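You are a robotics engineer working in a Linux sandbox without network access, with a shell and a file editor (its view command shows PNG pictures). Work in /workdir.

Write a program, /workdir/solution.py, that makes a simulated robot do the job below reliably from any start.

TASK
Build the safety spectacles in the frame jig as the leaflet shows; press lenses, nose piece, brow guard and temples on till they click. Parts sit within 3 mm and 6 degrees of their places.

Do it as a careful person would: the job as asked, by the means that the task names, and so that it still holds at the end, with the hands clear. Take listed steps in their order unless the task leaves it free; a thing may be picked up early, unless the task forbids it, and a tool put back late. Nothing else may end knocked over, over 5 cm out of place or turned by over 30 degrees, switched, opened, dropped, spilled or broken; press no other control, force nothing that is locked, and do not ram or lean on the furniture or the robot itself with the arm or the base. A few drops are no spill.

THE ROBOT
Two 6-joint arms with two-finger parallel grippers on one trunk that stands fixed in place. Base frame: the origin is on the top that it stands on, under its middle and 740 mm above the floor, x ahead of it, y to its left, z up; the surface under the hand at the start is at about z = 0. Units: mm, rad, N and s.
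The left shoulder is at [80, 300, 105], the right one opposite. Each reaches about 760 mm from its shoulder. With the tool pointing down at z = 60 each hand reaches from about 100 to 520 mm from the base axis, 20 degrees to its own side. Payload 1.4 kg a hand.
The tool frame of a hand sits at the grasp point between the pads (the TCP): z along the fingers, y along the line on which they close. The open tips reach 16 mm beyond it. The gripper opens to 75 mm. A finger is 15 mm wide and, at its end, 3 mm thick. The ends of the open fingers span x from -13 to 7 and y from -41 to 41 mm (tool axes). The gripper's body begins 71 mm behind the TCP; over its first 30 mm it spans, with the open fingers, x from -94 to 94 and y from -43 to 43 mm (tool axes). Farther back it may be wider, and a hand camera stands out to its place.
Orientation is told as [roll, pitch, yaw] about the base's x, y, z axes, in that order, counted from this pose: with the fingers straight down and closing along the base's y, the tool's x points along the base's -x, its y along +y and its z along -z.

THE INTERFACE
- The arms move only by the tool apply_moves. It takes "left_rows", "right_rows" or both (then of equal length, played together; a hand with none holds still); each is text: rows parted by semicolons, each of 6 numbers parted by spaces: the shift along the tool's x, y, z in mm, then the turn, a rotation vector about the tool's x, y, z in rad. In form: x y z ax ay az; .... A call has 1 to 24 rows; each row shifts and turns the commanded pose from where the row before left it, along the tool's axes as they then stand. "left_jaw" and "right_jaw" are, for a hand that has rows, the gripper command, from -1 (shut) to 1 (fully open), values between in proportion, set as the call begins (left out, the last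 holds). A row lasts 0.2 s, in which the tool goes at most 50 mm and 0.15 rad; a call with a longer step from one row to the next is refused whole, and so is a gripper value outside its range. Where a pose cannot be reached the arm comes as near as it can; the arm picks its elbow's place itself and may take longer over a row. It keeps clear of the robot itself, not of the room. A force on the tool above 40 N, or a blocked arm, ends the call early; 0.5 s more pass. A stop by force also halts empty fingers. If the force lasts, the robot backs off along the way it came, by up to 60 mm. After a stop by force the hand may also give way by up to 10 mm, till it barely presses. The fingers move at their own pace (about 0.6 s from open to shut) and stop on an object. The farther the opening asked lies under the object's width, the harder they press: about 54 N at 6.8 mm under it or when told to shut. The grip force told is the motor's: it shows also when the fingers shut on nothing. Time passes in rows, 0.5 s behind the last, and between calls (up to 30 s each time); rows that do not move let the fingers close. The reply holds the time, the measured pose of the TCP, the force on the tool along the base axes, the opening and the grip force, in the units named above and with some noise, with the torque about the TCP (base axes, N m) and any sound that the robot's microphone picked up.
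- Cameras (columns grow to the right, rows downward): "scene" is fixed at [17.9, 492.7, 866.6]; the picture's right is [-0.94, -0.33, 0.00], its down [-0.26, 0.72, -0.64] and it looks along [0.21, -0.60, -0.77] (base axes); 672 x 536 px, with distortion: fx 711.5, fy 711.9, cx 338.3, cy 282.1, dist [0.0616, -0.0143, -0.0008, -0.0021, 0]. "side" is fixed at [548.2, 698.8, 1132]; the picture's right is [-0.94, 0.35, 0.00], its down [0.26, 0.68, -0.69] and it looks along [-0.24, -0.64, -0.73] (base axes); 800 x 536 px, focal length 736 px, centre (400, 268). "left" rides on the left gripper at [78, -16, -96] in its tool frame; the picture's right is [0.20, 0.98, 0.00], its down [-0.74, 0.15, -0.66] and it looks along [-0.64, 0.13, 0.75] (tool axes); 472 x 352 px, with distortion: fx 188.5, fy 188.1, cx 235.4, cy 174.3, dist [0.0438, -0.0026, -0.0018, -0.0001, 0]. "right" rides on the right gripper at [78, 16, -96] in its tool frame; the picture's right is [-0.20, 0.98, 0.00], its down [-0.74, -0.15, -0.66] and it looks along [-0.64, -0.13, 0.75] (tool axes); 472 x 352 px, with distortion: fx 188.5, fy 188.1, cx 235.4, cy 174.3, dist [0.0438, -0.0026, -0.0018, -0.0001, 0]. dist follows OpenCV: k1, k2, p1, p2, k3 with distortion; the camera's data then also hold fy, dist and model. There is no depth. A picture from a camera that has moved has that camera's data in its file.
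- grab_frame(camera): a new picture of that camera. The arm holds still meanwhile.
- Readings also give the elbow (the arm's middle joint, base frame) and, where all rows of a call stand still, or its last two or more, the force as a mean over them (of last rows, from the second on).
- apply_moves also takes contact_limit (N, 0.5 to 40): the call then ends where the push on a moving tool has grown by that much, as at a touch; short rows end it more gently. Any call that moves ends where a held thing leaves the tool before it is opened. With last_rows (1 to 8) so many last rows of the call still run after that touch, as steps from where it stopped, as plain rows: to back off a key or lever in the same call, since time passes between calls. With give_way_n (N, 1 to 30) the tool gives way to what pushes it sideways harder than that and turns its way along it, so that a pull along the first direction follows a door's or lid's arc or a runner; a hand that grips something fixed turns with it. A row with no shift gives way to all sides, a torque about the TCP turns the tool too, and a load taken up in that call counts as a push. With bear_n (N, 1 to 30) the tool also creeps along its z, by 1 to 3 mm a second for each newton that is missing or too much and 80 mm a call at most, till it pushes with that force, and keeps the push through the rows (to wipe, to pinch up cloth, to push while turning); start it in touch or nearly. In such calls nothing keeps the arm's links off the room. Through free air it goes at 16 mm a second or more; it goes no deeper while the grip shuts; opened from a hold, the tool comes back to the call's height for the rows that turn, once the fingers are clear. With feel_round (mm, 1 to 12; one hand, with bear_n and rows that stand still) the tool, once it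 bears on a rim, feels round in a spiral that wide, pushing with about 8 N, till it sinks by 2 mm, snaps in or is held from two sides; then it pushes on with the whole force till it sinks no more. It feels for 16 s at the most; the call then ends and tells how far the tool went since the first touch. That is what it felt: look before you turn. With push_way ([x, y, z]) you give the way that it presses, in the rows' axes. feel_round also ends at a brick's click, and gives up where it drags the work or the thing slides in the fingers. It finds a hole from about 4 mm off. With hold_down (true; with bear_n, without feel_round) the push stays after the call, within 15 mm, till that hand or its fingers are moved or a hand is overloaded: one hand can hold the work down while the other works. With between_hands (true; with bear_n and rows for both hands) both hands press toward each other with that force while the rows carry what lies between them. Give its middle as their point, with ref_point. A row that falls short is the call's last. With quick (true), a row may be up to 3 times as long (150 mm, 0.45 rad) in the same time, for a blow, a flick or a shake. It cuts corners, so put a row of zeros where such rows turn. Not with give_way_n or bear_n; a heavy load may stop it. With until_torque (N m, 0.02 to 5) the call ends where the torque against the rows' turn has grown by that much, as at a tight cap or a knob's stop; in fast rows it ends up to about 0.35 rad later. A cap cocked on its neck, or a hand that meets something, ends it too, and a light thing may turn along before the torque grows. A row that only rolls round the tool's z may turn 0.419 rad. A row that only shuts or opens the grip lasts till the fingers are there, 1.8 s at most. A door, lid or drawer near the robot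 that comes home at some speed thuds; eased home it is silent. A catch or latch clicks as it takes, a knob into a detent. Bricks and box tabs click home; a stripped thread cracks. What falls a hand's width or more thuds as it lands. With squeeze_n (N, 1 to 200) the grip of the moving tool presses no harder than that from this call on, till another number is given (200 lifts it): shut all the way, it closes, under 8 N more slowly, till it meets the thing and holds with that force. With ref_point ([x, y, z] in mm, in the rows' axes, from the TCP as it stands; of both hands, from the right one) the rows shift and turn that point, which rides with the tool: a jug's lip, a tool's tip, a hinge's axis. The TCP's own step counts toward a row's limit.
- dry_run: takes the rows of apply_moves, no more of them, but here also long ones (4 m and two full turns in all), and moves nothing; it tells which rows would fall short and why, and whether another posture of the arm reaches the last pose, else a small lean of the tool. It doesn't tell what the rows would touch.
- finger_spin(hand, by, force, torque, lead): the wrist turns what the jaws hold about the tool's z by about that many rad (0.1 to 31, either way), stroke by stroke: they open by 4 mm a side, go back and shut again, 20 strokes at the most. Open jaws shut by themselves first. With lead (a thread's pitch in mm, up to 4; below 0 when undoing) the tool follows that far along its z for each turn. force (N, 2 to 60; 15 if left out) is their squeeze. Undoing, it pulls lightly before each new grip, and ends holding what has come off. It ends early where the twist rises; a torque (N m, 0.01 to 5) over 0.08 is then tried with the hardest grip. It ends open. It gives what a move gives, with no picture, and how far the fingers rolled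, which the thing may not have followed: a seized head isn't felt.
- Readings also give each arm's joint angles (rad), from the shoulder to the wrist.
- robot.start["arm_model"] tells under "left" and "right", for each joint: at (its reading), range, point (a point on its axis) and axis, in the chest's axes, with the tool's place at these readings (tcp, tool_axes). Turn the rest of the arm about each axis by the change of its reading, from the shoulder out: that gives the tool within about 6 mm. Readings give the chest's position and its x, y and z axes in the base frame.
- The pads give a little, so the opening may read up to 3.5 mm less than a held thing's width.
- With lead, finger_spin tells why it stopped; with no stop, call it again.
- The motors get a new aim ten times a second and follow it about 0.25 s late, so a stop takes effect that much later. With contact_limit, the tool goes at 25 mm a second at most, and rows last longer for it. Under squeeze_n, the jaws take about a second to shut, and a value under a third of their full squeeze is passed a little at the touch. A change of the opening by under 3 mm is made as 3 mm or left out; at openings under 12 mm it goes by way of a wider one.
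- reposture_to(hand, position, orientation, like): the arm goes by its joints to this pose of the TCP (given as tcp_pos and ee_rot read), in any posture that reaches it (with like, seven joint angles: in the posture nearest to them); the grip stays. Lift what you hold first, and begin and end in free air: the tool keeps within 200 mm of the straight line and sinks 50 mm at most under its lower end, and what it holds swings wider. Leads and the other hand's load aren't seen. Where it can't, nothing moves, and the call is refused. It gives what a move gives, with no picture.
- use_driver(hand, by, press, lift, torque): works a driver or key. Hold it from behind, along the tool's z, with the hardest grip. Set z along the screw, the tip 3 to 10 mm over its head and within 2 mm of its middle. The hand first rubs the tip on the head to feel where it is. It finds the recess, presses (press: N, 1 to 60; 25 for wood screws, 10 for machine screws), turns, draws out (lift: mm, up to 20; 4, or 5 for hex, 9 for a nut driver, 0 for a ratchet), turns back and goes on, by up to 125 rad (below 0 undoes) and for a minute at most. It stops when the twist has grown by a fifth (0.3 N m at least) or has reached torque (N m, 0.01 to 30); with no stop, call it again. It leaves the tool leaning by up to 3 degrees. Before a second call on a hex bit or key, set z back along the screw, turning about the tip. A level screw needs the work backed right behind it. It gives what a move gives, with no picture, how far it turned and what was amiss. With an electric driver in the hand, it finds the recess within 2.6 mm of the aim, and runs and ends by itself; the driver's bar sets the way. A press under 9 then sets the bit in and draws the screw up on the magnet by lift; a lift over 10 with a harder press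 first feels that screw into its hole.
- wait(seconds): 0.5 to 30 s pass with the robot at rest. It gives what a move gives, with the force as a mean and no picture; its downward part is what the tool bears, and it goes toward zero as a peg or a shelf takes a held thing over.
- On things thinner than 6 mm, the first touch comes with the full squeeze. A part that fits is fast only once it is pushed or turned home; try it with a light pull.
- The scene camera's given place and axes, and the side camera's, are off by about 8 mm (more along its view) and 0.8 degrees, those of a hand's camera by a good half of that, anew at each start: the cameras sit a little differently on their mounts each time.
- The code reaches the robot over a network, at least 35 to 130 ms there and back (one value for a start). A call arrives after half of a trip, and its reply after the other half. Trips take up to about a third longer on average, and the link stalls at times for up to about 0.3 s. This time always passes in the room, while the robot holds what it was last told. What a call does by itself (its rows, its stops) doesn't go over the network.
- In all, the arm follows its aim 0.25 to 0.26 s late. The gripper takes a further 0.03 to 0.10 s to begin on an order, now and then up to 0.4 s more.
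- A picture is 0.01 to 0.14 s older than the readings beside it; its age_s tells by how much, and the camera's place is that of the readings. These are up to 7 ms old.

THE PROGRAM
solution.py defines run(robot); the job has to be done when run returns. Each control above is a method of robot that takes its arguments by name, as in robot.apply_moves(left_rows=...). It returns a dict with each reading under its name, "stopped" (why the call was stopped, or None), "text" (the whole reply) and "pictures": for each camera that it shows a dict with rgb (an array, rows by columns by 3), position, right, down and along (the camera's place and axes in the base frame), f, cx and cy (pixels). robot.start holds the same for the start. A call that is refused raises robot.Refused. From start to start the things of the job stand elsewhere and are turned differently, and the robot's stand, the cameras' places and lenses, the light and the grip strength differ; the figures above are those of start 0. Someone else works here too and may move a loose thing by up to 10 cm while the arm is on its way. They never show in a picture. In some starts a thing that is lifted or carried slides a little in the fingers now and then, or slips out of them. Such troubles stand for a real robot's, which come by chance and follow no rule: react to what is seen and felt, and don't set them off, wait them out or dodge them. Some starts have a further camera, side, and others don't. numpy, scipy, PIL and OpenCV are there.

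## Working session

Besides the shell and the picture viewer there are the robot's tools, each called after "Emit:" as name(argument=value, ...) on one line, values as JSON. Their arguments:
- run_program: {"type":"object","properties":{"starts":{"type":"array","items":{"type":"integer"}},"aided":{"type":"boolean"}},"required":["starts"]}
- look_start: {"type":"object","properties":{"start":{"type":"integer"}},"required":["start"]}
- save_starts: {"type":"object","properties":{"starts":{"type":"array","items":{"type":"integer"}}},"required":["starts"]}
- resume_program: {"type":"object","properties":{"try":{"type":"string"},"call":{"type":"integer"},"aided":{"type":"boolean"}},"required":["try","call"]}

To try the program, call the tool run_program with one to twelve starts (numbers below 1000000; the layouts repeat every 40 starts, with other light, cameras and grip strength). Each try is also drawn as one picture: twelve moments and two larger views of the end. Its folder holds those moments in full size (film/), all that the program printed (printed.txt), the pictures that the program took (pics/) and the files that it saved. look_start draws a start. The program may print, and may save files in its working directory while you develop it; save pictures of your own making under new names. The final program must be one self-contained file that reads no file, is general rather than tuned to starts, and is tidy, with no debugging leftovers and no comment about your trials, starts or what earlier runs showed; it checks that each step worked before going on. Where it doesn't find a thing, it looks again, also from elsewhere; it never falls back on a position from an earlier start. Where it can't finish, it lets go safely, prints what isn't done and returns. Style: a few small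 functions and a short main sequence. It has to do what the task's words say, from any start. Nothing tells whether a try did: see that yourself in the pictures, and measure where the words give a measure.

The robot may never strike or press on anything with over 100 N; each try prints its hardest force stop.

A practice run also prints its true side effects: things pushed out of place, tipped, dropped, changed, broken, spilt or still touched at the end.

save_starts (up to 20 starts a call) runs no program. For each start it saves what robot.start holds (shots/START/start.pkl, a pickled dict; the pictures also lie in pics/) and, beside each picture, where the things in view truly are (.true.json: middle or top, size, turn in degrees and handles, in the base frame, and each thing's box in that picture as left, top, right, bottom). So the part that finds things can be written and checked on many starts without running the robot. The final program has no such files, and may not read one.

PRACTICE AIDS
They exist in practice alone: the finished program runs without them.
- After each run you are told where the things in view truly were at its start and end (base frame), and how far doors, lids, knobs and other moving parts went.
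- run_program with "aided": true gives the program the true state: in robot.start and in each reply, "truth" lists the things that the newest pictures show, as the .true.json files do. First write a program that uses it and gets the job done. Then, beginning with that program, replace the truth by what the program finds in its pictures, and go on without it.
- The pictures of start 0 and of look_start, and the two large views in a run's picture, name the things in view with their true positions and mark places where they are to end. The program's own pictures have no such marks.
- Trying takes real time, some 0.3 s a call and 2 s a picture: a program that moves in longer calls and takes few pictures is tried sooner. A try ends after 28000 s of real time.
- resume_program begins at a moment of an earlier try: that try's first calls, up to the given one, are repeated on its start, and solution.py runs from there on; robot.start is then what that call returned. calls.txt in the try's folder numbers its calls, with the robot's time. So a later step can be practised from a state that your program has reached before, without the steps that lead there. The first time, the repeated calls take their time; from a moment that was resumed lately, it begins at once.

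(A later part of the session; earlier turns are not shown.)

```bash
cd /workdir; cat src/c_vision.py src/e_bench.py
```

```text
# ---------------------------------------------------------------- vision

FINE = 4  # masks are drawn this many times finer than the picture
BLUR = 0.4  # pixels by which an outline may seem to swell


def camera_pose(picture):
    axes = Rotation.from_matrix(np.c_[picture["right"], picture["down"], picture["along"]])
    return pose(axes.as_matrix(), picture["position"])


def peek(mask, spots):
    columns, rows = np.round(spots).astype(int).T
    return mask[np.clip(rows, 0, mask.shape[0] - 1), np.clip(columns, 0, mask.shape[1] - 1)] > 0


def across(steps):
    return steps[:, ::-1] * [1, -1] / np.maximum(norm(steps, axis=1), 1e-9)[:, None]


class View:
    """A picture and the pose of its camera."""

    def __init__(self, picture, camera):
        self.camera = camera
        self.rgb = picture["rgb"].astype(np.float32)
        bright = self.rgb[self.rgb.min(-1) >= np.percentile(self.rgb.min(-1), 75)]
        self.rgb *= 195 / np.median(bright, 0)
        self.size = np.array(self.rgb.shape[1::-1])
        self.focal = np.array([picture["f"], picture.get("fy", picture["f"])])
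        self.centre = np.array([picture["cx"], picture["cy"]])
        self.lens = np.array(picture.get("dist", np.zeros(5)), float)

    def pixels(self, local):
        k1, k2, p1, p2, k3 = self.lens
        x, y = (local[:, :2] / np.maximum(local[:, 2:], 1)).T
        r = np.minimum(x * x + y * y, 6)
        gain = 1 + r * (k1 + r * (k2 + r * k3))
        return self.centre + self.focal * np.c_[x * gain + 2 * p1 * x * y + p2 * (r + 2 * x * x),
                                                y * gain + 2 * p2 * x * y + p1 * (r + 2 * y * y)]

    def project(self, points):
        return self.pixels(carry(inv(self.camera), points))

    def rays(self, pixels):
        camera = np.array([[self.focal[0], 0, self.centre[0]], [0, self.focal[1], self.centre[1]], [0, 0, 1]])
        flat = cv2.undistortPoints(np.array(pixels, float).reshape(-1, 1, 2), camera, self.lens)[:, 0]
        return np.c_[flat, np.ones(len(flat))] @ self.camera[:3, :3].T

    def ground(self, pixels, level):
        """The points at a level that pixels show."""
        rays = self.rays(pixels)
        return self.camera[:3, 3] + rays * (level - self.camera[2, 3]) / np.minimum(rays[:, 2:], -1e-3)

    def spots(self, local):
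        """Where points in the camera's frame lie in a mask, which has no distortion."""
        return np.clip((local[:, :2] / np.maximum(local[:, 2:], 1) * self.focal + self.centre) * FINE, -3e4, 3e4)

    def mask(self, things):
        """The silhouette of things, each given as solids and a pose."""
        mask = np.zeros(self.size[::-1] * FINE, np.uint8)
        for solids, place in things:
            local = inv(self.camera) @ place
            for solid in solids:
                if carry(local, np.vstack(solid[0]))[:, 2].min() < 5:
                    continue
                pairs = [[np.round(8 * self.spots(carry(local, loop))).astype(np.int32) for loop in pair]
                         for pair in solid]
                for loops in zip(*pairs):
                    cv2.fillPoly(mask, loops, 1, shift=3)
                for a, b in pairs:
                    for wall in np.stack([a, np.roll(a, -1, 0), np.roll(b, -1, 0), b], 1):
                        cv2.fillConvexPoly(mask, wall, 1, shift=3)
        return mask

    def outline(self, shape, place, hidden):
        """The shape's points that lie on its visible outline, their pixels and their outward normals."""
        local = inv(self.camera) @ place
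        points, ahead = carry(local, shape.points), carry(local, shape.points + 0.1 * shape.directions)
        mask, spots, pixels = self.mask([(shape.solids, place)]), self.spots(points), self.pixels(points)
        steps = self.spots(ahead) - spots
        outward = np.where(peek(mask, spots + 1.7 * across(steps)), -1, 1)[:, None]
        normals = across(steps) * outward
        keep = (points[:, 2] > 10) & (pixels > 4).all(1) & (pixels < self.size - 5).all(1)
        keep &= norm(steps, axis=1) * points[:, 2] > 0.03 * FINE * self.focal[0]
        for reach in (-FINE, -1.7, 1.7, 2 * FINE):
            keep &= peek(mask, spots + reach * normals) == (reach < 0)
        for reach in (-2, 0, 2.5):
            keep &= ~peek(hidden, spots + reach * FINE * normals)
        return shape.points[keep], pixels[keep], (across(self.pixels(ahead) - pixels) * outward)[keep]

    def straightened(self):
        """The picture as masks are laid out."""
        flat = (np.mgrid[:self.size[0], :self.size[1]].T.reshape(-1, 2) - self.centre) / self.focal
        return self.colours(self.pixels(np.c_[flat, np.ones(len(flat))]).reshape(*self.size[::-1], 2))

    def colours(self, pixels):
        pixels = pixels.astype(np.float32)
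        return cv2.remap(self.rgb, pixels[..., 0], pixels[..., 1], cv2.INTER_LINEAR, borderMode=cv2.BORDER_REPLICATE)

    def edges(self, tone, pixels, normals, reach):
        """Along each normal, the pixel where the thing's colour ends, and how clear that edge is."""
        if not len(pixels):
            return pixels, np.zeros(0)
        offsets = np.arange(-2 * reach - 5, 2 * reach + 6) / 2
        lines = pixels[:, None] + offsets[:, None] * normals[:, None]
        colours = sum(self.colours(lines + side * across(normals)[:, None]) for side in (-0.7, 0, 0.7)) / 3
        likeness, slope = tone(*tints(colours)), norm(colours[:, 2:] - colours[:, :-2], axis=2)
        slope = (slope[:, :-2] + 2 * slope[:, 1:-1] + slope[:, 2:]) / 4
        before, here, after, offsets = slope[:, 2:-4], slope[:, 3:-3], slope[:, 4:-2], offsets[5:-5]
        clear = np.clip(likeness[:, 2:-8] - likeness[:, 8:-2], 0, 1) * np.minimum(here / 15, 1)
        clear *= (here >= before) & (here >= after)
        best = np.arange(len(pixels)), np.argmax(clear * np.sqrt(here) * np.exp(-0.7 * (offsets / reach) ** 2), 1)
        bend = np.minimum(before[best] - 2 * here[best] + after[best], -1e-6)
        offset = offsets[best[1]] + np.clip((before[best] - after[best]) / bend, -1, 1) / 4
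        return pixels + offset[:, None] * normals, clear[best]


# hidden masks what covers the shape in the view; where gives the shape's pose for the values of a fit
Sight = namedtuple("Sight", "shape view hidden where")


class Fit:
    """The values, zero within their doubts, that lay the outlines of shapes on the edges in views.

    felt gives a further miss for the values. place is the first shape's pose; for each sight, counts holds how many
    points of the outline were found, and qualities their share.
    """

    def __init__(self, sights, doubts, reaches=(6, 4, 2, 2), start=(), felt=lambda values: 0):
        self.sights, self.felt = sights, felt
        self.doubts = np.r_[doubts, [BLUR] * len(sights)]
        self.values = np.r_[start, np.zeros(len(self.doubts) - len(start))]
        for reach in reaches:
            self.matches = []
            for shape, view, hidden, where in sights:
                points, pixels, normals = view.outline(shape.face, where(self.values), hidden)
                self.matches.append((points, normals, *view.edges(shape.paint.tone, pixels, normals, reach)))
            for scale in (reach / 2, reach / 3, reach / 4):
                self.improve(scale)
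        found = [(np.abs(misses) < 0.8) & (match[-1] > 0.08) for misses, match in zip(self.misses(), self.matches)]
        self.counts = np.array([each.sum() for each in found])
        self.qualities = self.counts / [max(len(each), 12) for each in found]
        self.place, self.quality, self.score = sights[0].where(self.values), self.qualities[0], self.counts @ self.qualities

    def misses(self, step=0):
        values = self.values + step
        return [((sight.view.project(carry(sight.where(values), points)) - edges) * normals).sum(1) + swell
                for sight, (points, normals, edges, _), swell in zip(self.sights, self.matches, values[-len(self.sights):])]

    def improve(self, scale):
        steps = np.vstack([0 * self.doubts, np.diag(self.doubts) / 1000])
        misses, *moved = (np.concatenate([*self.misses(step), [self.felt(self.values + step)]]) for step in steps)
        slopes, clear = (moved - misses) * 1000, np.concatenate([match[-1] for match in self.matches])
        weights = np.minimum(3 * clear, 1) * (clear > 0.08) / (1 + (misses[:-1] / scale) ** 2) ** 2 / max(scale, 1) ** 2
        weighted = slopes * np.r_[weights, 1]
        pull = weighted @ misses + self.values / self.doubts
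        self.values = self.values - self.doubts * np.linalg.solve(weighted @ slopes.T + np.eye(len(pull)), pull)


def around(mm):
    return np.vstack([np.zeros(3), mm * np.eye(3), -mm * np.eye(3)])


def best_fit(sights, doubts, starts, **options):
    """The best of the fits that begin at several values."""
    rough = max((Fit(sights, doubts, (10, 6, 3), start, **options) for start in starts), key=lambda fit: fit.score)
    return Fit(sights, doubts, (3, 2, 2), rough.values, **options)


def fit_near(shape, view, hidden, guess, doubts, mm):
    """The best fit of a shape from starts so many mm around a guess."""
    return best_fit([Sight(shape, view, hidden, partial(twist, guess))], doubts, around(mm))


def patches(view, hidden, paint, allowed):
    """The rim of each patch of a paint that lies over allowed ground, and how far each pixel is from that patch."""
    covered = cv2.dilate(hidden[::FINE, ::FINE], np.ones((3, 3))) > 0
    painted = paint.patch(*tints(cv2.GaussianBlur(view.straightened(), (0, 0), 0.7))) & ~covered
    painted = cv2.morphologyEx(painted.astype(np.uint8), cv2.MORPH_OPEN, np.ones((2, 2)))
    painted = cv2.morphologyEx(painted, cv2.MORPH_CLOSE, np.ones((4, 4)))
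    for rim in sorted(cv2.findContours(painted, cv2.RETR_EXTERNAL, cv2.CHAIN_APPROX_NONE)[0], key=len, reverse=True):
        ray = view.camera[:3, :3] @ np.r_[((rim.min(0) + rim.max(0))[0] / 2 - view.centre) / view.focal, 1]
        if len(rim) > 16 and ray[2] < -0.2 and allowed(view.camera[:3, 3] - ray * (view.camera[2, 3] - 15) / ray[2]):
            outside = cv2.drawContours((~covered).astype(np.uint8), [rim], 0, 0, -1)
            yield rim[:, 0], ray, cv2.distanceTransform(outside, cv2.DIST_L2, 3)


def spot(view, hidden, shape, rests, allowed):
    """Fits of a shape, lying in one of its rests, to the patches of its paint."""
    fits, points = [], shape.face.points[::len(shape.face.points) // 200 + 1]
    places = [turn(z=yaw) @ rest for rest in rests for yaw in range(0, 360, 12)]
    clouds = np.array([carry(place, points) for place in places])
    middles = (clouds.min(1) + clouds.max(1)) / 2
    for rim, ray, distance in patches(view, hidden, shape.paint, allowed):
        depths = (middles[:, 2] - view.camera[2, 3]) / ray[2]
        if not 0.4 < norm(np.ptp(rim, axis=0)) * depths[0] / view.focal[0] / norm(shape.high - shape.low) < 1.8:
            continue
        moves = view.camera[:3, 3] + depths[:, None] * ray - middles
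        for _ in range(2):
            spots = view.spots(carry(inv(view.camera), (clouds + moves[:, None]).reshape(-1, 3)))
            spots = spots.reshape(len(places), -1, 2) / FINE
            off = (rim.min(0) + rim.max(0) - spots.min(1) - spots.max(1)) / 2
            step = off * depths[:, None] / view.focal @ view.camera[:3, :2].T
            moves += step - ray * step[:, 2:] / ray[2]
        columns, rows = np.clip(spots, 0, view.size - 1).round().astype(int).T
        costs = distance[rows, columns].mean(0) + [cKDTree(each).query(rim)[0].mean() for each in spots]
        for k in np.argsort(costs)[:4]:
            sight = Sight(shape, view, hidden, partial(twist, shift(*moves[k]) @ places[k]))
            fit = Fit([sight], doubt([9, 9, 4], [2, 2, 12]), (5, 3, 2, 2))
            fit.misfit = costs[k] / norm(np.ptp(rim, axis=0))
            fits.append(fit)
    return sorted(fits, key=lambda fit: fit.misfit - fit.quality / 4)


# ---------------------------------------------------------------- parts

Grip = namedtuple("Grip", "tool width cost")  # the tool's pose in the part's frame, and the part's width there
ACROSS_X, ACROSS_Y, ACROSS_Z = turn(z=90) @ DOWN, DOWN, turn(x=90) @ DOWN
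UPRIGHT, UPSIDE_DOWN = [np.eye(4)], [turn(y=180)]
ROUGH = 20  # the cost of a grip that only serves to move a part
ON_EDGE, ON_SIDE = [turn(x=90), turn(x=-90)], [turn(y=90), turn(y=-90)]


def block(*sides):
    return prism(oblong(*sides[:4]), *sides[4:])


def boxes(solids, place):
    """Each solid's bounding box, as the way into its frame and its half sizes."""
    corners = [np.vstack(solid[0]) for solid in solids]
    return [(inv(place @ shift(*(each.min(0) + each.max(0)) / 2)), np.ptp(each, axis=0) / 2) for each in corners]


def clearance(blocks, centres, radii=0):
    """How far each row of balls stays from the boxes."""
    room = np.full(centres.shape[:-2], np.inf)
    for inward, half in blocks:
        outside = np.abs(carry(inward, centres)) - half
        distance = norm(np.maximum(outside, 0), axis=-1) + np.minimum(outside.max(-1), 0)
        room = np.minimum(room, (distance - radii).min(-1))
    return room


class Part:
    """A part and its seat in the frame.

    Its feet meet the peg or rim at entry mm over the seat, and it is on once they have sunk from there by sink.
    A low part is then pressed on its crown. spots tell where it may be pinched, turns how it may lie, and stand is
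    the board that it waits on.
    """

    def __init__(self, name, shape, seat, entry, sink, spots, turns, feet=((0, 0, 0),), crown=None, stand=(),
                 squeeze=200, clicks=True):
        self.name, self.shape, self.seat, self.entry, self.sink = name, shape, shift(*seat), entry, sink
        self.feet, self.crown, self.stand, self.squeeze, self.clicks = feet, crown, stand, squeeze, clicks
        self.rests = [shift(z=-carry(each, shape.points)[:, 2].min()) @ each for each in turns]
        self.place, self.fitted, self.handled = None, False, False
        self.grips = []
        for (point, facing, width, cost), angle, roll in product(spots, range(0, 360, 10), (0, 180)):
            tool = shift(*point) @ facing @ turn(y=angle) @ turn(z=roll) @ inv(TIPS)
            x, y, z = carry(inv(tool), shape.points).T
            between = (z < 17) & (x < 8) & (x > 0.86 * (z - 16) - 5.5)
            if (np.abs(y[between]) < width / 2 + 0.8).all() and (z > -52).all():
                self.grips.append(Grip(tool, width, cost))

    def middle(self):
        return carry(self.place, self.shape.middle)

    def stands(self):
        """Whether it is still on its board."""
        return bool(self.stand) and not self.handled

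    def ways_to_lie(self):
        on_stand = [shift(z=-self.stand[0][0][0][0, 2])] if self.stand else []
        return on_stand if self.stands() else on_stand + self.rests

    def settled(self, place):
        """The nearest pose in which it lies in one of its ways."""
        rests = [flat(place @ inv(rest)) @ rest for rest in self.ways_to_lie()]
        return min(rests, key=lambda rest: sum(apart(rest, place)))


def lens(name, shape, side):
    spots = [((x * side, 0, z), ACROSS_Y, 35.8, x / 20 + z / 4) for x in (5, 8) for z in (3, 3.6)]
    spots += [((x, 0, 3), ACROSS_Z, 6, ROUGH) for x in (-14, 14)]
    feet = [(x * side, -17.8, 0) for x in (-9, 14)]
    stand = [block(-46, 46, -42, 150, -20, -12), block(-11, 11, -11, 11, -12, -1)]
    return Part(name, shape, (35 * side, -2.85, 24.2), 2.4, 0, spots, UPRIGHT + UPSIDE_DOWN, feet, 5.6, stand)


def nose_piece():
    spots = [((0, y, z), ACROSS_X, 12, abs(z - 5) / 3 + y / 2) for y in (0, 2, 4) for z in (5, 7)]
    spots += [((x, y, 6), ACROSS_Z, 12, ROUGH) for x, y in ((0, -2), (0, 2), (8, -15), (-8, -15))]
    for yaw, y in product(range(15, 180, 15), (-6, -1, 4)):
        points = carry(turn(z=-yaw), NOSE.points)
        span = points[np.abs(points[:, 1] - y) < 6, 0]
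        middle = carry(turn(z=yaw), ((span.min() + span.max()) / 2, y, 5))
        spots.append((middle, turn(z=yaw) @ ACROSS_X, np.ptp(span), ROUGH + np.ptp(span) / 10))
    turns = UPRIGHT + [turn(y=90) @ turn(z=-12), turn(y=-90) @ turn(z=12), turn(x=-90)]
    return Part("nose piece", NOSE, (0, 6.8, 26.85), 6.15, 2, spots, turns, crown=12, squeeze=16)


def brow_guard():
    spots = [((x, 0, 6), ACROSS_Y, 8, abs(abs(x) - 22) / 10) for x in (-42, -27, -22, 22, 27, 42)]
    spots += [((x, y, 6.4), ACROSS_Z, 12.8, 1) for x in (-8, 0, 8) for y in (-1.5, 1.5)]
    turns = UPRIGHT + UPSIDE_DOWN + ON_EDGE
    return Part("brow guard", GUARD, (0, 21, 26.85), 5.15, 1.5, spots, turns, [(-30, 0, 0), (30, 0, 0)], 12.3)


PEG = [block(-46, 46, -40, 40, -8, 0), block(-1.3, 1.3, -3, 3, 0, 12)]


def shield(name, shape, side):
    spots = [((5 * side, y, z), ACROSS_X, 1.6, cost) for y, z, cost in ((-2, 26, 0), (-8, 18, 1), (-20, 10, 2))]
    spots += [((5 * side, -13.6, 5), ACROSS_Y, 41.1, 6)]
    return Part(name, shape, (69 * side, 15, 37.5), 18, 5, spots, UPRIGHT + ON_SIDE, stand=PEG, clicks=False)


def temple(name, side):
    spots = [((0, 0, z), facing, width, cost + abs(z - 45) / 20) for z in (30, 45, 60)
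             for facing, width, cost in ((ACROSS_X, 4.2, 0), (ACROSS_Y, 12.3 - z / 12.4, 3))]
    return Part(name, TEMPLE, (69 * side, 15, 44.3), 11.2, 5, spots, ON_SIDE, stand=PEG)


def all_parts():
    """The parts in the leaflet's order."""
    return [lens("right lens", RIGHT_LENS, 1), lens("left lens", LEFT_LENS, -1), nose_piece(), brow_guard(),
            shield("right shield", RIGHT_SHIELD, 1), shield("left shield", LEFT_SHIELD, -1),
            temple("right temple", 1), temple("left temple", -1)]


# ---------------------------------------------------------------- the bench

# Fixed things around the frame, in its axes.
HINGE = [block(64.5, 73.7, 6.2, 25, 26, 37.5), block(67.7, 70.3, 12.1, 17.9, 37, 55.5), block(28, 32, 19, 23, 26, 32)]
JIG = [block(-88, 88, -39, 39, 0, 8), block(-78, 78, -29, 29, 8, 26.8), block(-1.6, 1.6, 4, 9.6, 26, 33)]
ROOM = [block(-2000, 2000, -2000, 2000, -100, 0), block(-2000, 2000, 390, 500, 0, 900),
        block(330, 500, -2000, 2000, 0, 900),
        block(-900, -330, -150, 400, 0, 45), block(-900, -330, 185, 400, 0, 280)]
LEAFLET = boxes([block(-260, 260, -2, 330, -200, 0)], shift(y=186) @ turn(x=54))
UNSEEN = [block(105, 600, -200, 200, 0, 135), block(-600, -105, -200, 200, 0, 135)]
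UNKNOWN = [block(0, 900, -900, 900, -100, 135), block(520, 900, -900, 900, 0, 280), block(0, 900, -600, -415, 0, 900)]
BASES = [block(22, 98, 198, 402, 0, 12), block(22, 98, 262, 338, 0, 70)]
BASES += mirrored(BASES, 1)
MAST = [block(-30, 70, -50, 50, 0, 110), block(-10, 50, -30, 30, 0, 900)]


def between_bodies(body, other):
    """How far each pose of one arm's balls stays from the other arm's."""
    (centres, radii), ((fixed,), sizes) = body, other
    big = sizes > 10
    balls = norm(centres[:, :, None] - fixed[big], axis=3) - sizes[big]
    points = cKDTree(fixed[~big]).query(centres, distance_upper_bound=120)[0] - 3
    return (np.minimum(balls.min(2), points) - radii).min(1)


class Bench:
    """The two arms and what is known of the things around them."""

    def __init__(self, robot):
        self.robot, self.right, self.left = robot, Arm(robot, "right"), Arm(robot, "left")
        self.parts = all_parts()
        self.frame = None
        self.unseen = UNSEEN  # where tall things may stand that are not yet found
        self.stands = {}
        self.dice = np.random.default_rng(0)

    def other(self, arm):
        return self.left if arm is self.right else self.right

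    def twins(self, part):
        return [twin for twin in self.parts if twin is not part and twin.shape.paint is part.shape.paint]

    def note(self, part, place):
        part.place = place
        if part.stands():
            self.stands[part] = boxes(part.stand, place)

    def blocks(self, without=None):
        if self.frame is None:
            return boxes(MAST + UNKNOWN, np.eye(4))
        blocks = boxes(JIG + ROOM + HINGE + mirrored(HINGE) + self.unseen, self.frame) + boxes(MAST + BASES[::2], np.eye(4))
        blocks += [(inward @ inv(self.frame), half) for inward, half in LEAFLET] + sum(self.stands.values(), [])
        for part in self.parts:
            if part.place is not None and part is not without:
                blocks += boxes(part.shape.solids, part.place)
        return blocks

    def room(self, arm, angles, opening, without=None, other=None):
        """How far the arm stays from the things, from itself and from the other arm, for rows of joint angles."""
        centres, radii = arm.body(angles, opening, arm.load is not without)
        own = (norm(centres[:, 15:, None] - centres[:, None, :6], axis=3).min(2) - radii[15:]).min(1) - LINK_RADIUS
        other = other or self.other(arm).body(self.other(arm).angles(), self.other(arm).opening())
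        return np.min([clearance(self.blocks(without), centres[:, 3:], radii[3:]), own - 6,
                       between_bodies((centres, radii), other)], 0)

    def route(self, arm, goal, opening):
        """Joint angles at the corners of a clear way to the goal."""
        start, dice = arm.angles(), self.dice
        ends, tips = self.room(arm, [start, goal], opening) - 1, arm.chain([start, goal])[0][:, None, :3, 3]
        exits = [arm.ways_out(end) for end in (start, goal)]
        for trial in range(500):
            size = min(trial / 80, 1)
            first, last = (dice.choice(each) for each in exits)
            lift = dice.uniform([-0.2, -1, -0.7, -0.7, 0, 0], [0.2, 0, 0.7, 0.7, 0, 0]) * size
            lead = dice.uniform(0, 1, 6) ** 2 * size * (last - first)
            bends = np.clip([first + lift + lead * (trial % 2), last + lift - lead * (trial % 3 == 0)],
                            *(arm.limits.T + arm.bias + [[0.04], [-0.04]]))
            corners = [start, first, *bends[:2 * (trial > 8)], last, goal] if trial else [start, goal]
            way = np.vstack([arm.between(a, b, 12) for a, b in zip(corners, corners[1:])])
            need = np.minimum((ends[:, None] + 0.15 * norm(arm.chain(way)[0][:, :3, 3] - tips, axis=2)).min(0), 16)
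            if all((self.room(arm, way[k::4], opening) >= need[k::4]).all() for k in (2, 0, 1, 3) if k < len(way)):
                return corners
        raise NoWay(f"no clear way for the {arm.side} arm")

    def travel(self, arm, goal):
        corners, rows = self.route(arm, goal, arm.opening()), []
        for start, end in zip(corners, corners[1:]):
            past = end + arm.drag(end) * np.clip((end - start) / 0.02, -1, 1)
            rows += arm.between(start, past, 32) + [past] if (end != start).any() or not rows else []
        arm.play(rows)

    def parking(self, arm):
        """Joint angles at which an arm is out of the other's way and out of the cameras' view."""
        outward = np.sign(arm.pivots[0, 1])
        options = np.array([(outward * swing, 0.1, 1.2, 0.8, np.pi / 2, 0) for swing in (0.5, 0.25, 0, -0.1)])
        centres, radii = arm.body(options, 75, loaded=False)
        return options[np.argmax(np.minimum(clearance(self.blocks(), centres[:, 7:], radii[7:]), 30))]

    def park(self, arm):
        if np.abs(self.parking(arm) - arm.angles()).max() > 0.1:
            self.travel(arm, self.parking(arm))
```

```bash
cd /workdir; cat src/f_look.py
```

```text
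# ---------------------------------------------------------------- looking

def hidden(bench, view, without=None):
    """What the robot and the fitted parts cover in a view, but for one part or one arm's fingers."""
    things = [(part.shape.solids, part.place) for part in bench.parts if part.fitted and part is not without]
    things += [(BASES + MAST * int(view.camera[2, 3] > 600), np.eye(4))]
    balls = []
    for arm in (bench.right, bench.left):
        things.append((finger_solids(arm.opening()) * (arm is not without) + palm_solids(arm.opening()), arm.tool()))
        things += [(arm.load.shape.solids, arm.tool() @ arm.held)] if arm.load and arm.load is not without else []
        (centres,), radii = arm.body(arm.angles(), 0)
        balls += zip(carry(inv(view.camera), centres[:21]), radii)
    mask = view.mask(things)
    for centre, radius in balls:
        if centre[2] > 3 * radius:
            size = FINE * view.focal[0] * radius / centre[2]
            cv2.circle(mask, view.spots(centre[None])[0].astype(int), int(size), 1, -1)
    return mask


def viewpoints(bench, arm, point, distance, toward=(0, 0, -1), spread=0.35):
    """Clear joint angles from which the hand's camera sees a point over the fingers, in about the direction toward."""
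    ray = np.array([-0.3, -0.06 * np.sign(arm.eye[1, 3]), 0.95])
    back = inv(pose(Rotation.align_vectors([ray], [(0, 0, 1)])[0].as_matrix(), arm.eye[:3, 3] + distance * ray))
    along = pose(Rotation.align_vectors([toward], [(0, 0.01, 1)])[0].as_matrix(), point)
    leans = sorted(bench.dice.normal(0, spread, (300, 2)), key=norm)
    angles, room = arm.solve([along @ twist(turn(z=bench.dice.uniform(0, 360)), np.r_[0, 0, 0, lean, 0]) @ back
                              for lean in leans])
    angles = angles[room > 0.08][:80]
    return angles[bench.room(arm, angles, arm.opening()) > 15] if len(angles) else angles


def look_at(bench, arm, point, distance, toward=(0, 0, -1), spread=0.35, unlike=()):
    """A view of a point from about so far, if possible from elsewhere than the views in unlike."""
    for wider in (1, 1.15, 1.3, 1.6):
        options = viewpoints(bench, arm, point, distance * wider, toward, spread * wider ** 2)
        if len(options):
            costs = norm(options - arm.angles(), axis=1) + np.arange(len(options)) / 8
            for view in unlike:
                costs -= np.minimum(norm((arm.chain(options)[0] @ arm.eye - view.camera)[:, :3, 3], axis=1), 100) / 6
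            bench.travel(arm, options[np.argmin(costs)])
            return arm.look()
    raise NoWay("no clear place to look from")


def find_eye(arm):
    """Learns where the camera truly sits from its picture of the open fingers."""
    view, opening = arm.look(), arm.opening()
    view.camera = arm.eye
    palm = view.mask([(palm_solids(opening), np.eye(4))])
    fit = fit_near(Shape(finger_solids(opening), GREY), view, palm, np.eye(4), doubt(6, 0.3), 5)
    print("eye", arm.side, fmt(fit.place), round(fit.quality, 2), fit.values[-1])  #D
    arm.eye = inv(fit.place) @ arm.eye if fit.quality > 0.7 else arm.eye
    return fit.quality > 0.7


def fixed_views(bench):
    """Views from the fixed cameras, set right by the frame once that is found."""
    for camera in sorted(set(bench.robot.start["pictures"]) - {"left", "right"}):
        picture = bench.robot.grab_frame(camera=camera)["pictures"][camera]
        view = View(picture, camera_pose(picture))
        if bench.frame is not None:
            fit = fit_near(FRAME, view, hidden(bench, view), bench.frame, doubt(15, 0.8), 15)
            view.camera = bench.frame @ inv(fit.place) @ view.camera if fit.quality > 0.7 else view.camera
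        yield view


def overviews(bench):
    """Views of the bench: from the fixed cameras, then from the right hand at one place after another."""
    yield from fixed_views(bench)
    for reach, bearing in product((260, 400, 170), (25, -15, 55, 5, -45, 40)):
        point = np.r_[bench.right.pivots[0, :2], 0] + carry(turn(z=bearing), (reach, 0, 0))
        with suppress(NoWay):
            yield look_at(bench, bench.right, point, 250)


def spot_frame(bench, view):
    fits = spot(view, hidden(bench, view), FRAME, UPRIGHT, lambda point: 100 < point[0] < 480 and abs(point[1]) < 500)
    return fits[0].place if fits and fits[0].quality > 0.6 and fits[0].misfit < 0.12 else None


def find_frame(bench):
    for view in overviews(bench):
        place = spot_frame(bench, view)
        if place is not None:
            bench.frame = flat(place)
            return
    raise Trouble("the frame is not to be seen")


def calibrate(bench, arm, count, distance):
    """Learns the errors of an arm's joint readings from views of the frame; the right arm also fixes its place."""
    seen, used, first = arm.seen, [arm.angles()] + [readings for readings, _ in arm.seen], flat(bench.frame)
    scales = np.r_[[0.04] * 6, 2, 2, 2, [20, 20, 0.05] if arm is bench.right else [0.1, 0.1, 0.001]]

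    def adopt(values):
        arm.bias, bench.frame = values[:6], twist(first, np.r_[values[9:11], 0, 0, 0, values[11]])
        arm.move_base(shift(*(arm.home - arm.tool(arm.zero + arm.bias) - arm.base)[:3, 3] + values[6:9]))

    def misses(shares):
        adopt(shares * scales)
        cameras = arm.chain([readings + arm.bias for readings, _ in seen])[0] @ arm.eye
        steps = gap(cameras @ np.array([local for _, local in seen]) @ shift(z=25), bench.frame @ shift(z=25))
        return np.r_[(steps * [1, 1, 1, 150, 100, 150]).ravel(), shares]

    for attempt in range(count + 8):
        options = viewpoints(bench, arm, carry(bench.frame, (0, 0, 25)), distance + 10 * attempt % 70, spread=0.45)
        if len(options):
            novelty = norm((options[:, None] - used) * [3, 2, 2, 2, 2, 1], axis=2).min(1)
            used.append(options[np.argmax(novelty) if seen else 0])
            bench.travel(arm, used[-1])
            view = arm.look()
            guess = bench.frame if len(seen) > 1 else spot_frame(bench, view)
            fit = fit_near(FRAME, view, hidden(bench, view), bench.frame if guess is None else guess, doubt(15, 5), 6)
            print("cal", fmt(fit.place, bench.frame), round(fit.quality, 2), fit.counts, fit.values[-1].round(2))  #D
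            if fit.quality > 0.7 and fit.counts[0] > 150:
                seen.append((view.readings, inv(view.camera) @ fit.place))
                result = least_squares(misses, np.zeros(12), loss="soft_l1").x
                adopt(result * scales)
        if len(seen) >= count:
            print("bias", arm.side, arm.bias * 1e3, arm.base[:3, 3], fmt(bench.frame), np.std(misses(result)[:-12].reshape(-1, 6), 0))  #D
            return
    raise Trouble("the frame is not to be seen from the hand")


def spot_part(bench, part, view, shunned=(), quality=0.45):
    """Fits of a part to what a view shows on the bench, away from shunned points."""
    def allowed(point):
        x, y, _ = carry(inv(bench.frame), point)
        return -340 < x < 330 and -290 < y < 205

    cover = hidden(bench, view, part)
    if part.shape.paint in (BLACK, NAVY_AND_ORANGE):
        cover |= view.mask([(FRAME.solids, bench.frame)])
    return [fit for fit in spot(view, cover, part.shape, part.ways_to_lie(), allowed)
            if fit.quality > quality and fit.misfit < 0.13
            and all(norm((carry(fit.place, part.shape.middle) - point)[:2]) > 25 for point in shunned)]


def search(bench, parts, shunned=()):
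    """Finds roughly where parts are."""
    bench.park(bench.right)
    for view in overviews(bench):
        for part in parts:
            taken = [twin.middle() for twin in bench.twins(part) if twin.place is not None]
            fits = spot_part(bench, part, view, [*shunned, *taken]) if part.place is None else []
            if fits:
                bench.note(part, fits[0].place)
                print("found", part.name, part.middle(), round(fits[0].quality, 2), round(fits[0].misfit, 3))  #D
        if all(part.place is not None for part in parts):
            return
    raise Trouble("not to be seen: " + ", ".join(part.name for part in parts if part.place is None))


def refit(bench, view, part, place, doubts):
    fit = fit_near(part.shape, view, hidden(bench, view, part), place, doubts, 2.5)
    print("  refit", bench.robot.n, part.name, fit.values[:6] * DEG, round(fit.quality, 2), fit.counts, fit.values[-1].round(2))  #D
    snap(bench, [view], part, fit.place)  #D
    return fit


def fit_loose(bench, part, view, guesses):
    """The fit of a part to a view and a second one from elsewhere; it lies flat unless it plainly leans."""
    cover = hidden(bench, view, part)
    second = look_at(bench, bench.right, carry(guesses[0], part.shape.middle), 150, spread=0.5, unlike=[view])
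    second_cover = hidden(bench, second, part)

    def fitted(guess, doubts, starts):
        sights = [Sight(part.shape, view, cover, partial(twist, guess)),
                  Sight(part.shape, second, second_cover, lambda values: twist(twist(guess, values), values[6:]))]
        return best_fit(sights, np.r_[doubts, doubt(1, 0.5)], starts)

    ray = view.camera[:3, 3] - guesses[0][:3, 3]
    leans = [(0, 0), (0.4, 0), (-0.4, 0), (0, 0.4), (0, -0.4)][:5 if part.shape is NOSE else 1]
    lying = [fitted(part.settled(guess), doubt([8, 8, 1.5], [1, 1, 15]), [()]) for guess in guesses]
    leaning = [fitted(guess, doubt(10, 30), [np.r_[ray / ray[2] * up, lean] for lean, up in product(leans, (0, 7))])
               for guess in guesses]
    leaning = [fit for fit in leaning if carry(fit.place, part.shape.points)[:, 2].min() > -3]
    fit = max(lying + leaning, key=lambda fit: fit.score * (1.15 if fit in lying else 1))
    print("  loose", bench.robot.n, part.name, carry(fit.place, part.shape.middle), fit.place[2, :3], fit.qualities, [round(f.score) for f in lying], [round(f.score) for f in leaning])  #D
    snap(bench, [view, second], part, fit.place)  #D
    return fit


def close_look(bench, part, kind, view):
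    """The fit of a kind of part to a view of where the part should be, or None."""
    fits = [fit for fit in spot_part(bench, kind, view, quality=0.3)
            if norm(carry(fit.place, kind.shape.middle) - part.middle()) < (35 if part.stands() else 150)]
    print("locate", kind.name, " ".join(f"{f.quality:.2f}/{f.misfit:.3f}/{f.counts[0]}" for f in fits))  #D
    if fits:
        fit = (refit(bench, view, kind, kind.settled(fits[0].place), doubt([5, 5, 1.5], [1, 1, 5])) if part.stands()
               else fit_loose(bench, kind, view, [fit.place for fit in fits[:3]]))
        return fit if fit.qualities.mean() > 0.55 else None


def locate(bench, part):
    """Finds from close by just how a part lies; where it is not, searches again."""
    shunned, views = [], []
    for _ in range(12):
        if part.place is None:
            search(bench, [part], shunned)
        side = part.place[:3, 0] * np.sign(part.place[1, 0]) * (part.stands() and part.entry > 8)
        try:
            views.append(look_at(bench, bench.right, part.middle(), 150, (0, 0, -1) - 0.7 * side, unlike=views))
        except NoWay:
            shunned, views, part.place = shunned + [part.middle()], [], None
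            continue
        kinds = [part] + [twin for twin in bench.twins(part)
                          if twin.shape is not part.shape and not (twin.handled or part.handled)]
        fits = {kind: close_look(bench, part, kind, views[-1]) for kind in kinds}
        kind = max(kinds, key=lambda kind: fits[kind].score if fits[kind] else 0)
        if kind is not part:
            part.place, views = kind.place, []
        if fits[kind]:
            bench.note(kind, fits[kind].place)
            if kind is part:
                return
        elif len(views) > 2 and part.stands():
            part.handled, views = True, []
        elif len(views) > 1 and not part.stands():
            shunned, views, part.place = shunned + [part.middle()], [], None
    raise Trouble(f"the {part.name} is not to be seen from close by")


FIRM, IN_HAND, SLID = doubt(0.6, 0.5), doubt([2, 0.7, 2], [0.7, 2, 0.7]), doubt([6, 0.7, 6], [0.7, 15, 0.7])


def slid(held, step):
    """The pose in the tool of a part that has slid about the fingertips."""
    return twist(TIPS, step) @ inv(TIPS) @ held


def sight_frame(bench, view):
    """Notes how the frame lies as the right hand has it before it."""
    fit = fit_near(FRAME, view, hidden(bench, view), flat(bench.frame), doubt([3, 3, 1.5], [0.5, 0.5, 1]), 2.5)
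    print("  frame", bench.robot.n, fmt(fit.place), fit.qualities, fit.counts, fit.values[6:])  #D
    if fit.quality < 0.45:
        snap(bench, [view], None, bench.frame, "lost")  #D
        raise Trouble("the frame is not in its place")
    bench.frame = fit.place
    for part in bench.parts:
        part.place = bench.frame @ part.seat if part.fitted else part.place


def sight_load(bench, view, touching=False):
    """Notes how the part sits in the right hand. Its touch on the peg or rim tells the depth that a picture doesn't."""
    part, held = bench.right.load, bench.right.held
    sight = Sight(part.shape, view, hidden(bench, view, part), lambda values: view.tool @ slid(held, values))

    def felt(values):
        feet = carry(inv(bench.frame @ part.seat) @ sight.where(values), part.feet)
        return (feet[:, 2].min() - part.entry) / 0.3 * touching

    fit = Fit([sight], FIRM * ([2.5, 1, 2.5, 1, 1, 1] if touching else 1), (2, 2, 2), felt=felt)
    if fit.quality < 0.7:
        starts = [(x, 0, z, 0, tilt, 0) for x, z, tilt in product((-4, 0, 4), (0, 4), (-0.25, 0, 0.25))]
        moved = best_fit([sight], SLID, starts, felt=felt)
        print("   moved?", moved.values[:6] * DEG, moved.qualities, moved.counts)  #D
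        fit = moved if moved.quality > max(1.5 * fit.quality, 0.45) else fit
    bench.right.held = slid(held, fit.values)
    print("  load", bench.robot.n, "touch" * touching, fit.values[:6] * DEG, fit.qualities, fit.counts, fit.values[6:], "off", fmt(fit.place, bench.frame @ part.seat))  #D
    snap(bench, [view], part, fit.place, "touch" * touching)  #D


def feel_eye(bench):
    """Learns how far the right fingertips are from their camera by touching the frame's brow with them."""
    arm, brow = bench.right, shift(47, 20, FRAME_TOP) @ turn(z=90) @ DOWN
    arm.jaws(0)
    bench.travel(arm, arm.hover(bench.frame @ brow @ inv(TIPS), TIPS, 20))
    arm.nudge(arm.hover(bench.frame @ brow @ inv(TIPS), TIPS, 12))
    sight_frame(bench, arm.look())
    arm.line_up(TIPS, bench.frame @ brow, 1)
    found = arm.feel(TIPS, FRAME_TOP + 3, FRAME_TOP - 9)
    view = arm.look()
    arm.rise(20)
    arm.jaws(75)
    if not found:
        raise Trouble("the frame is not to be felt")
    sight_frame(bench, view)
    local = inv(bench.frame) @ view.tool
    ray = (TIPS - arm.eye)[:3, 3]
    arm.eye = shift(*ray * ((local @ lowest_tip(local))[2, 3] - FRAME_TOP) / (local[2, :3] @ ray)) @ arm.eye
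    print("felt eye", fmt(local @ TIPS)[:3], local[2, :3])  #D


def sight_hands(bench, part, giver, mm, degrees):
    """Learns from both hands' cameras how a part sits in the giver's hand and how the hands stand to each other."""
    right, left, held = bench.right, bench.left, giver.held
    views, tips = {arm: arm.look() for arm in (right, left)}, left.tool() @ TIPS

    def error(values):
        return twist(tips, values[6:]) @ inv(tips)

    def seen(owner, looker, local):
        """Where the camera of one hand, taken to be where it is read, sees what rides with either hand."""
        def where(values):
            moves = {right: np.eye(4), left: error(values)}
            return inv(moves[looker]) @ moves[owner] @ views[owner].tool @ local(values)
        return where

    sights = [Sight(part.shape, view, hidden(bench, view, part), seen(giver, arm, partial(slid, held)))
              for arm, view in views.items()]
    sights += [Sight(Shape(finger_solids(arm.opening()), GREY, 2.5), views[other], hidden(bench, views[other], arm),
                     seen(arm, other, lambda values: np.eye(4))) for arm, other in ((right, left), (left, right))]
    fit = best_fit(sights, np.r_[IN_HAND, doubt(mm, degrees)], [np.r_[0, 0, 0, 0, 0, 0, step] for step in around(mm)])
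    print("  hands", bench.robot.n, "slid", fit.values[:6] * DEG, "left", fit.values[6:12] * DEG, fit.qualities, fit.counts)  #D
    if fit.qualities[:2].min() < 0.4:
        raise Trouble(f"the {part.name} is not as expected in the hand")
    giver.held = slid(held, fit.values)
    left.move_base(error(fit.values))
    views[left].camera = error(fit.values) @ views[left].camera  #D
    snap(bench, views.values(), part, giver.tool() @ giver.held, "hands")  #D
```

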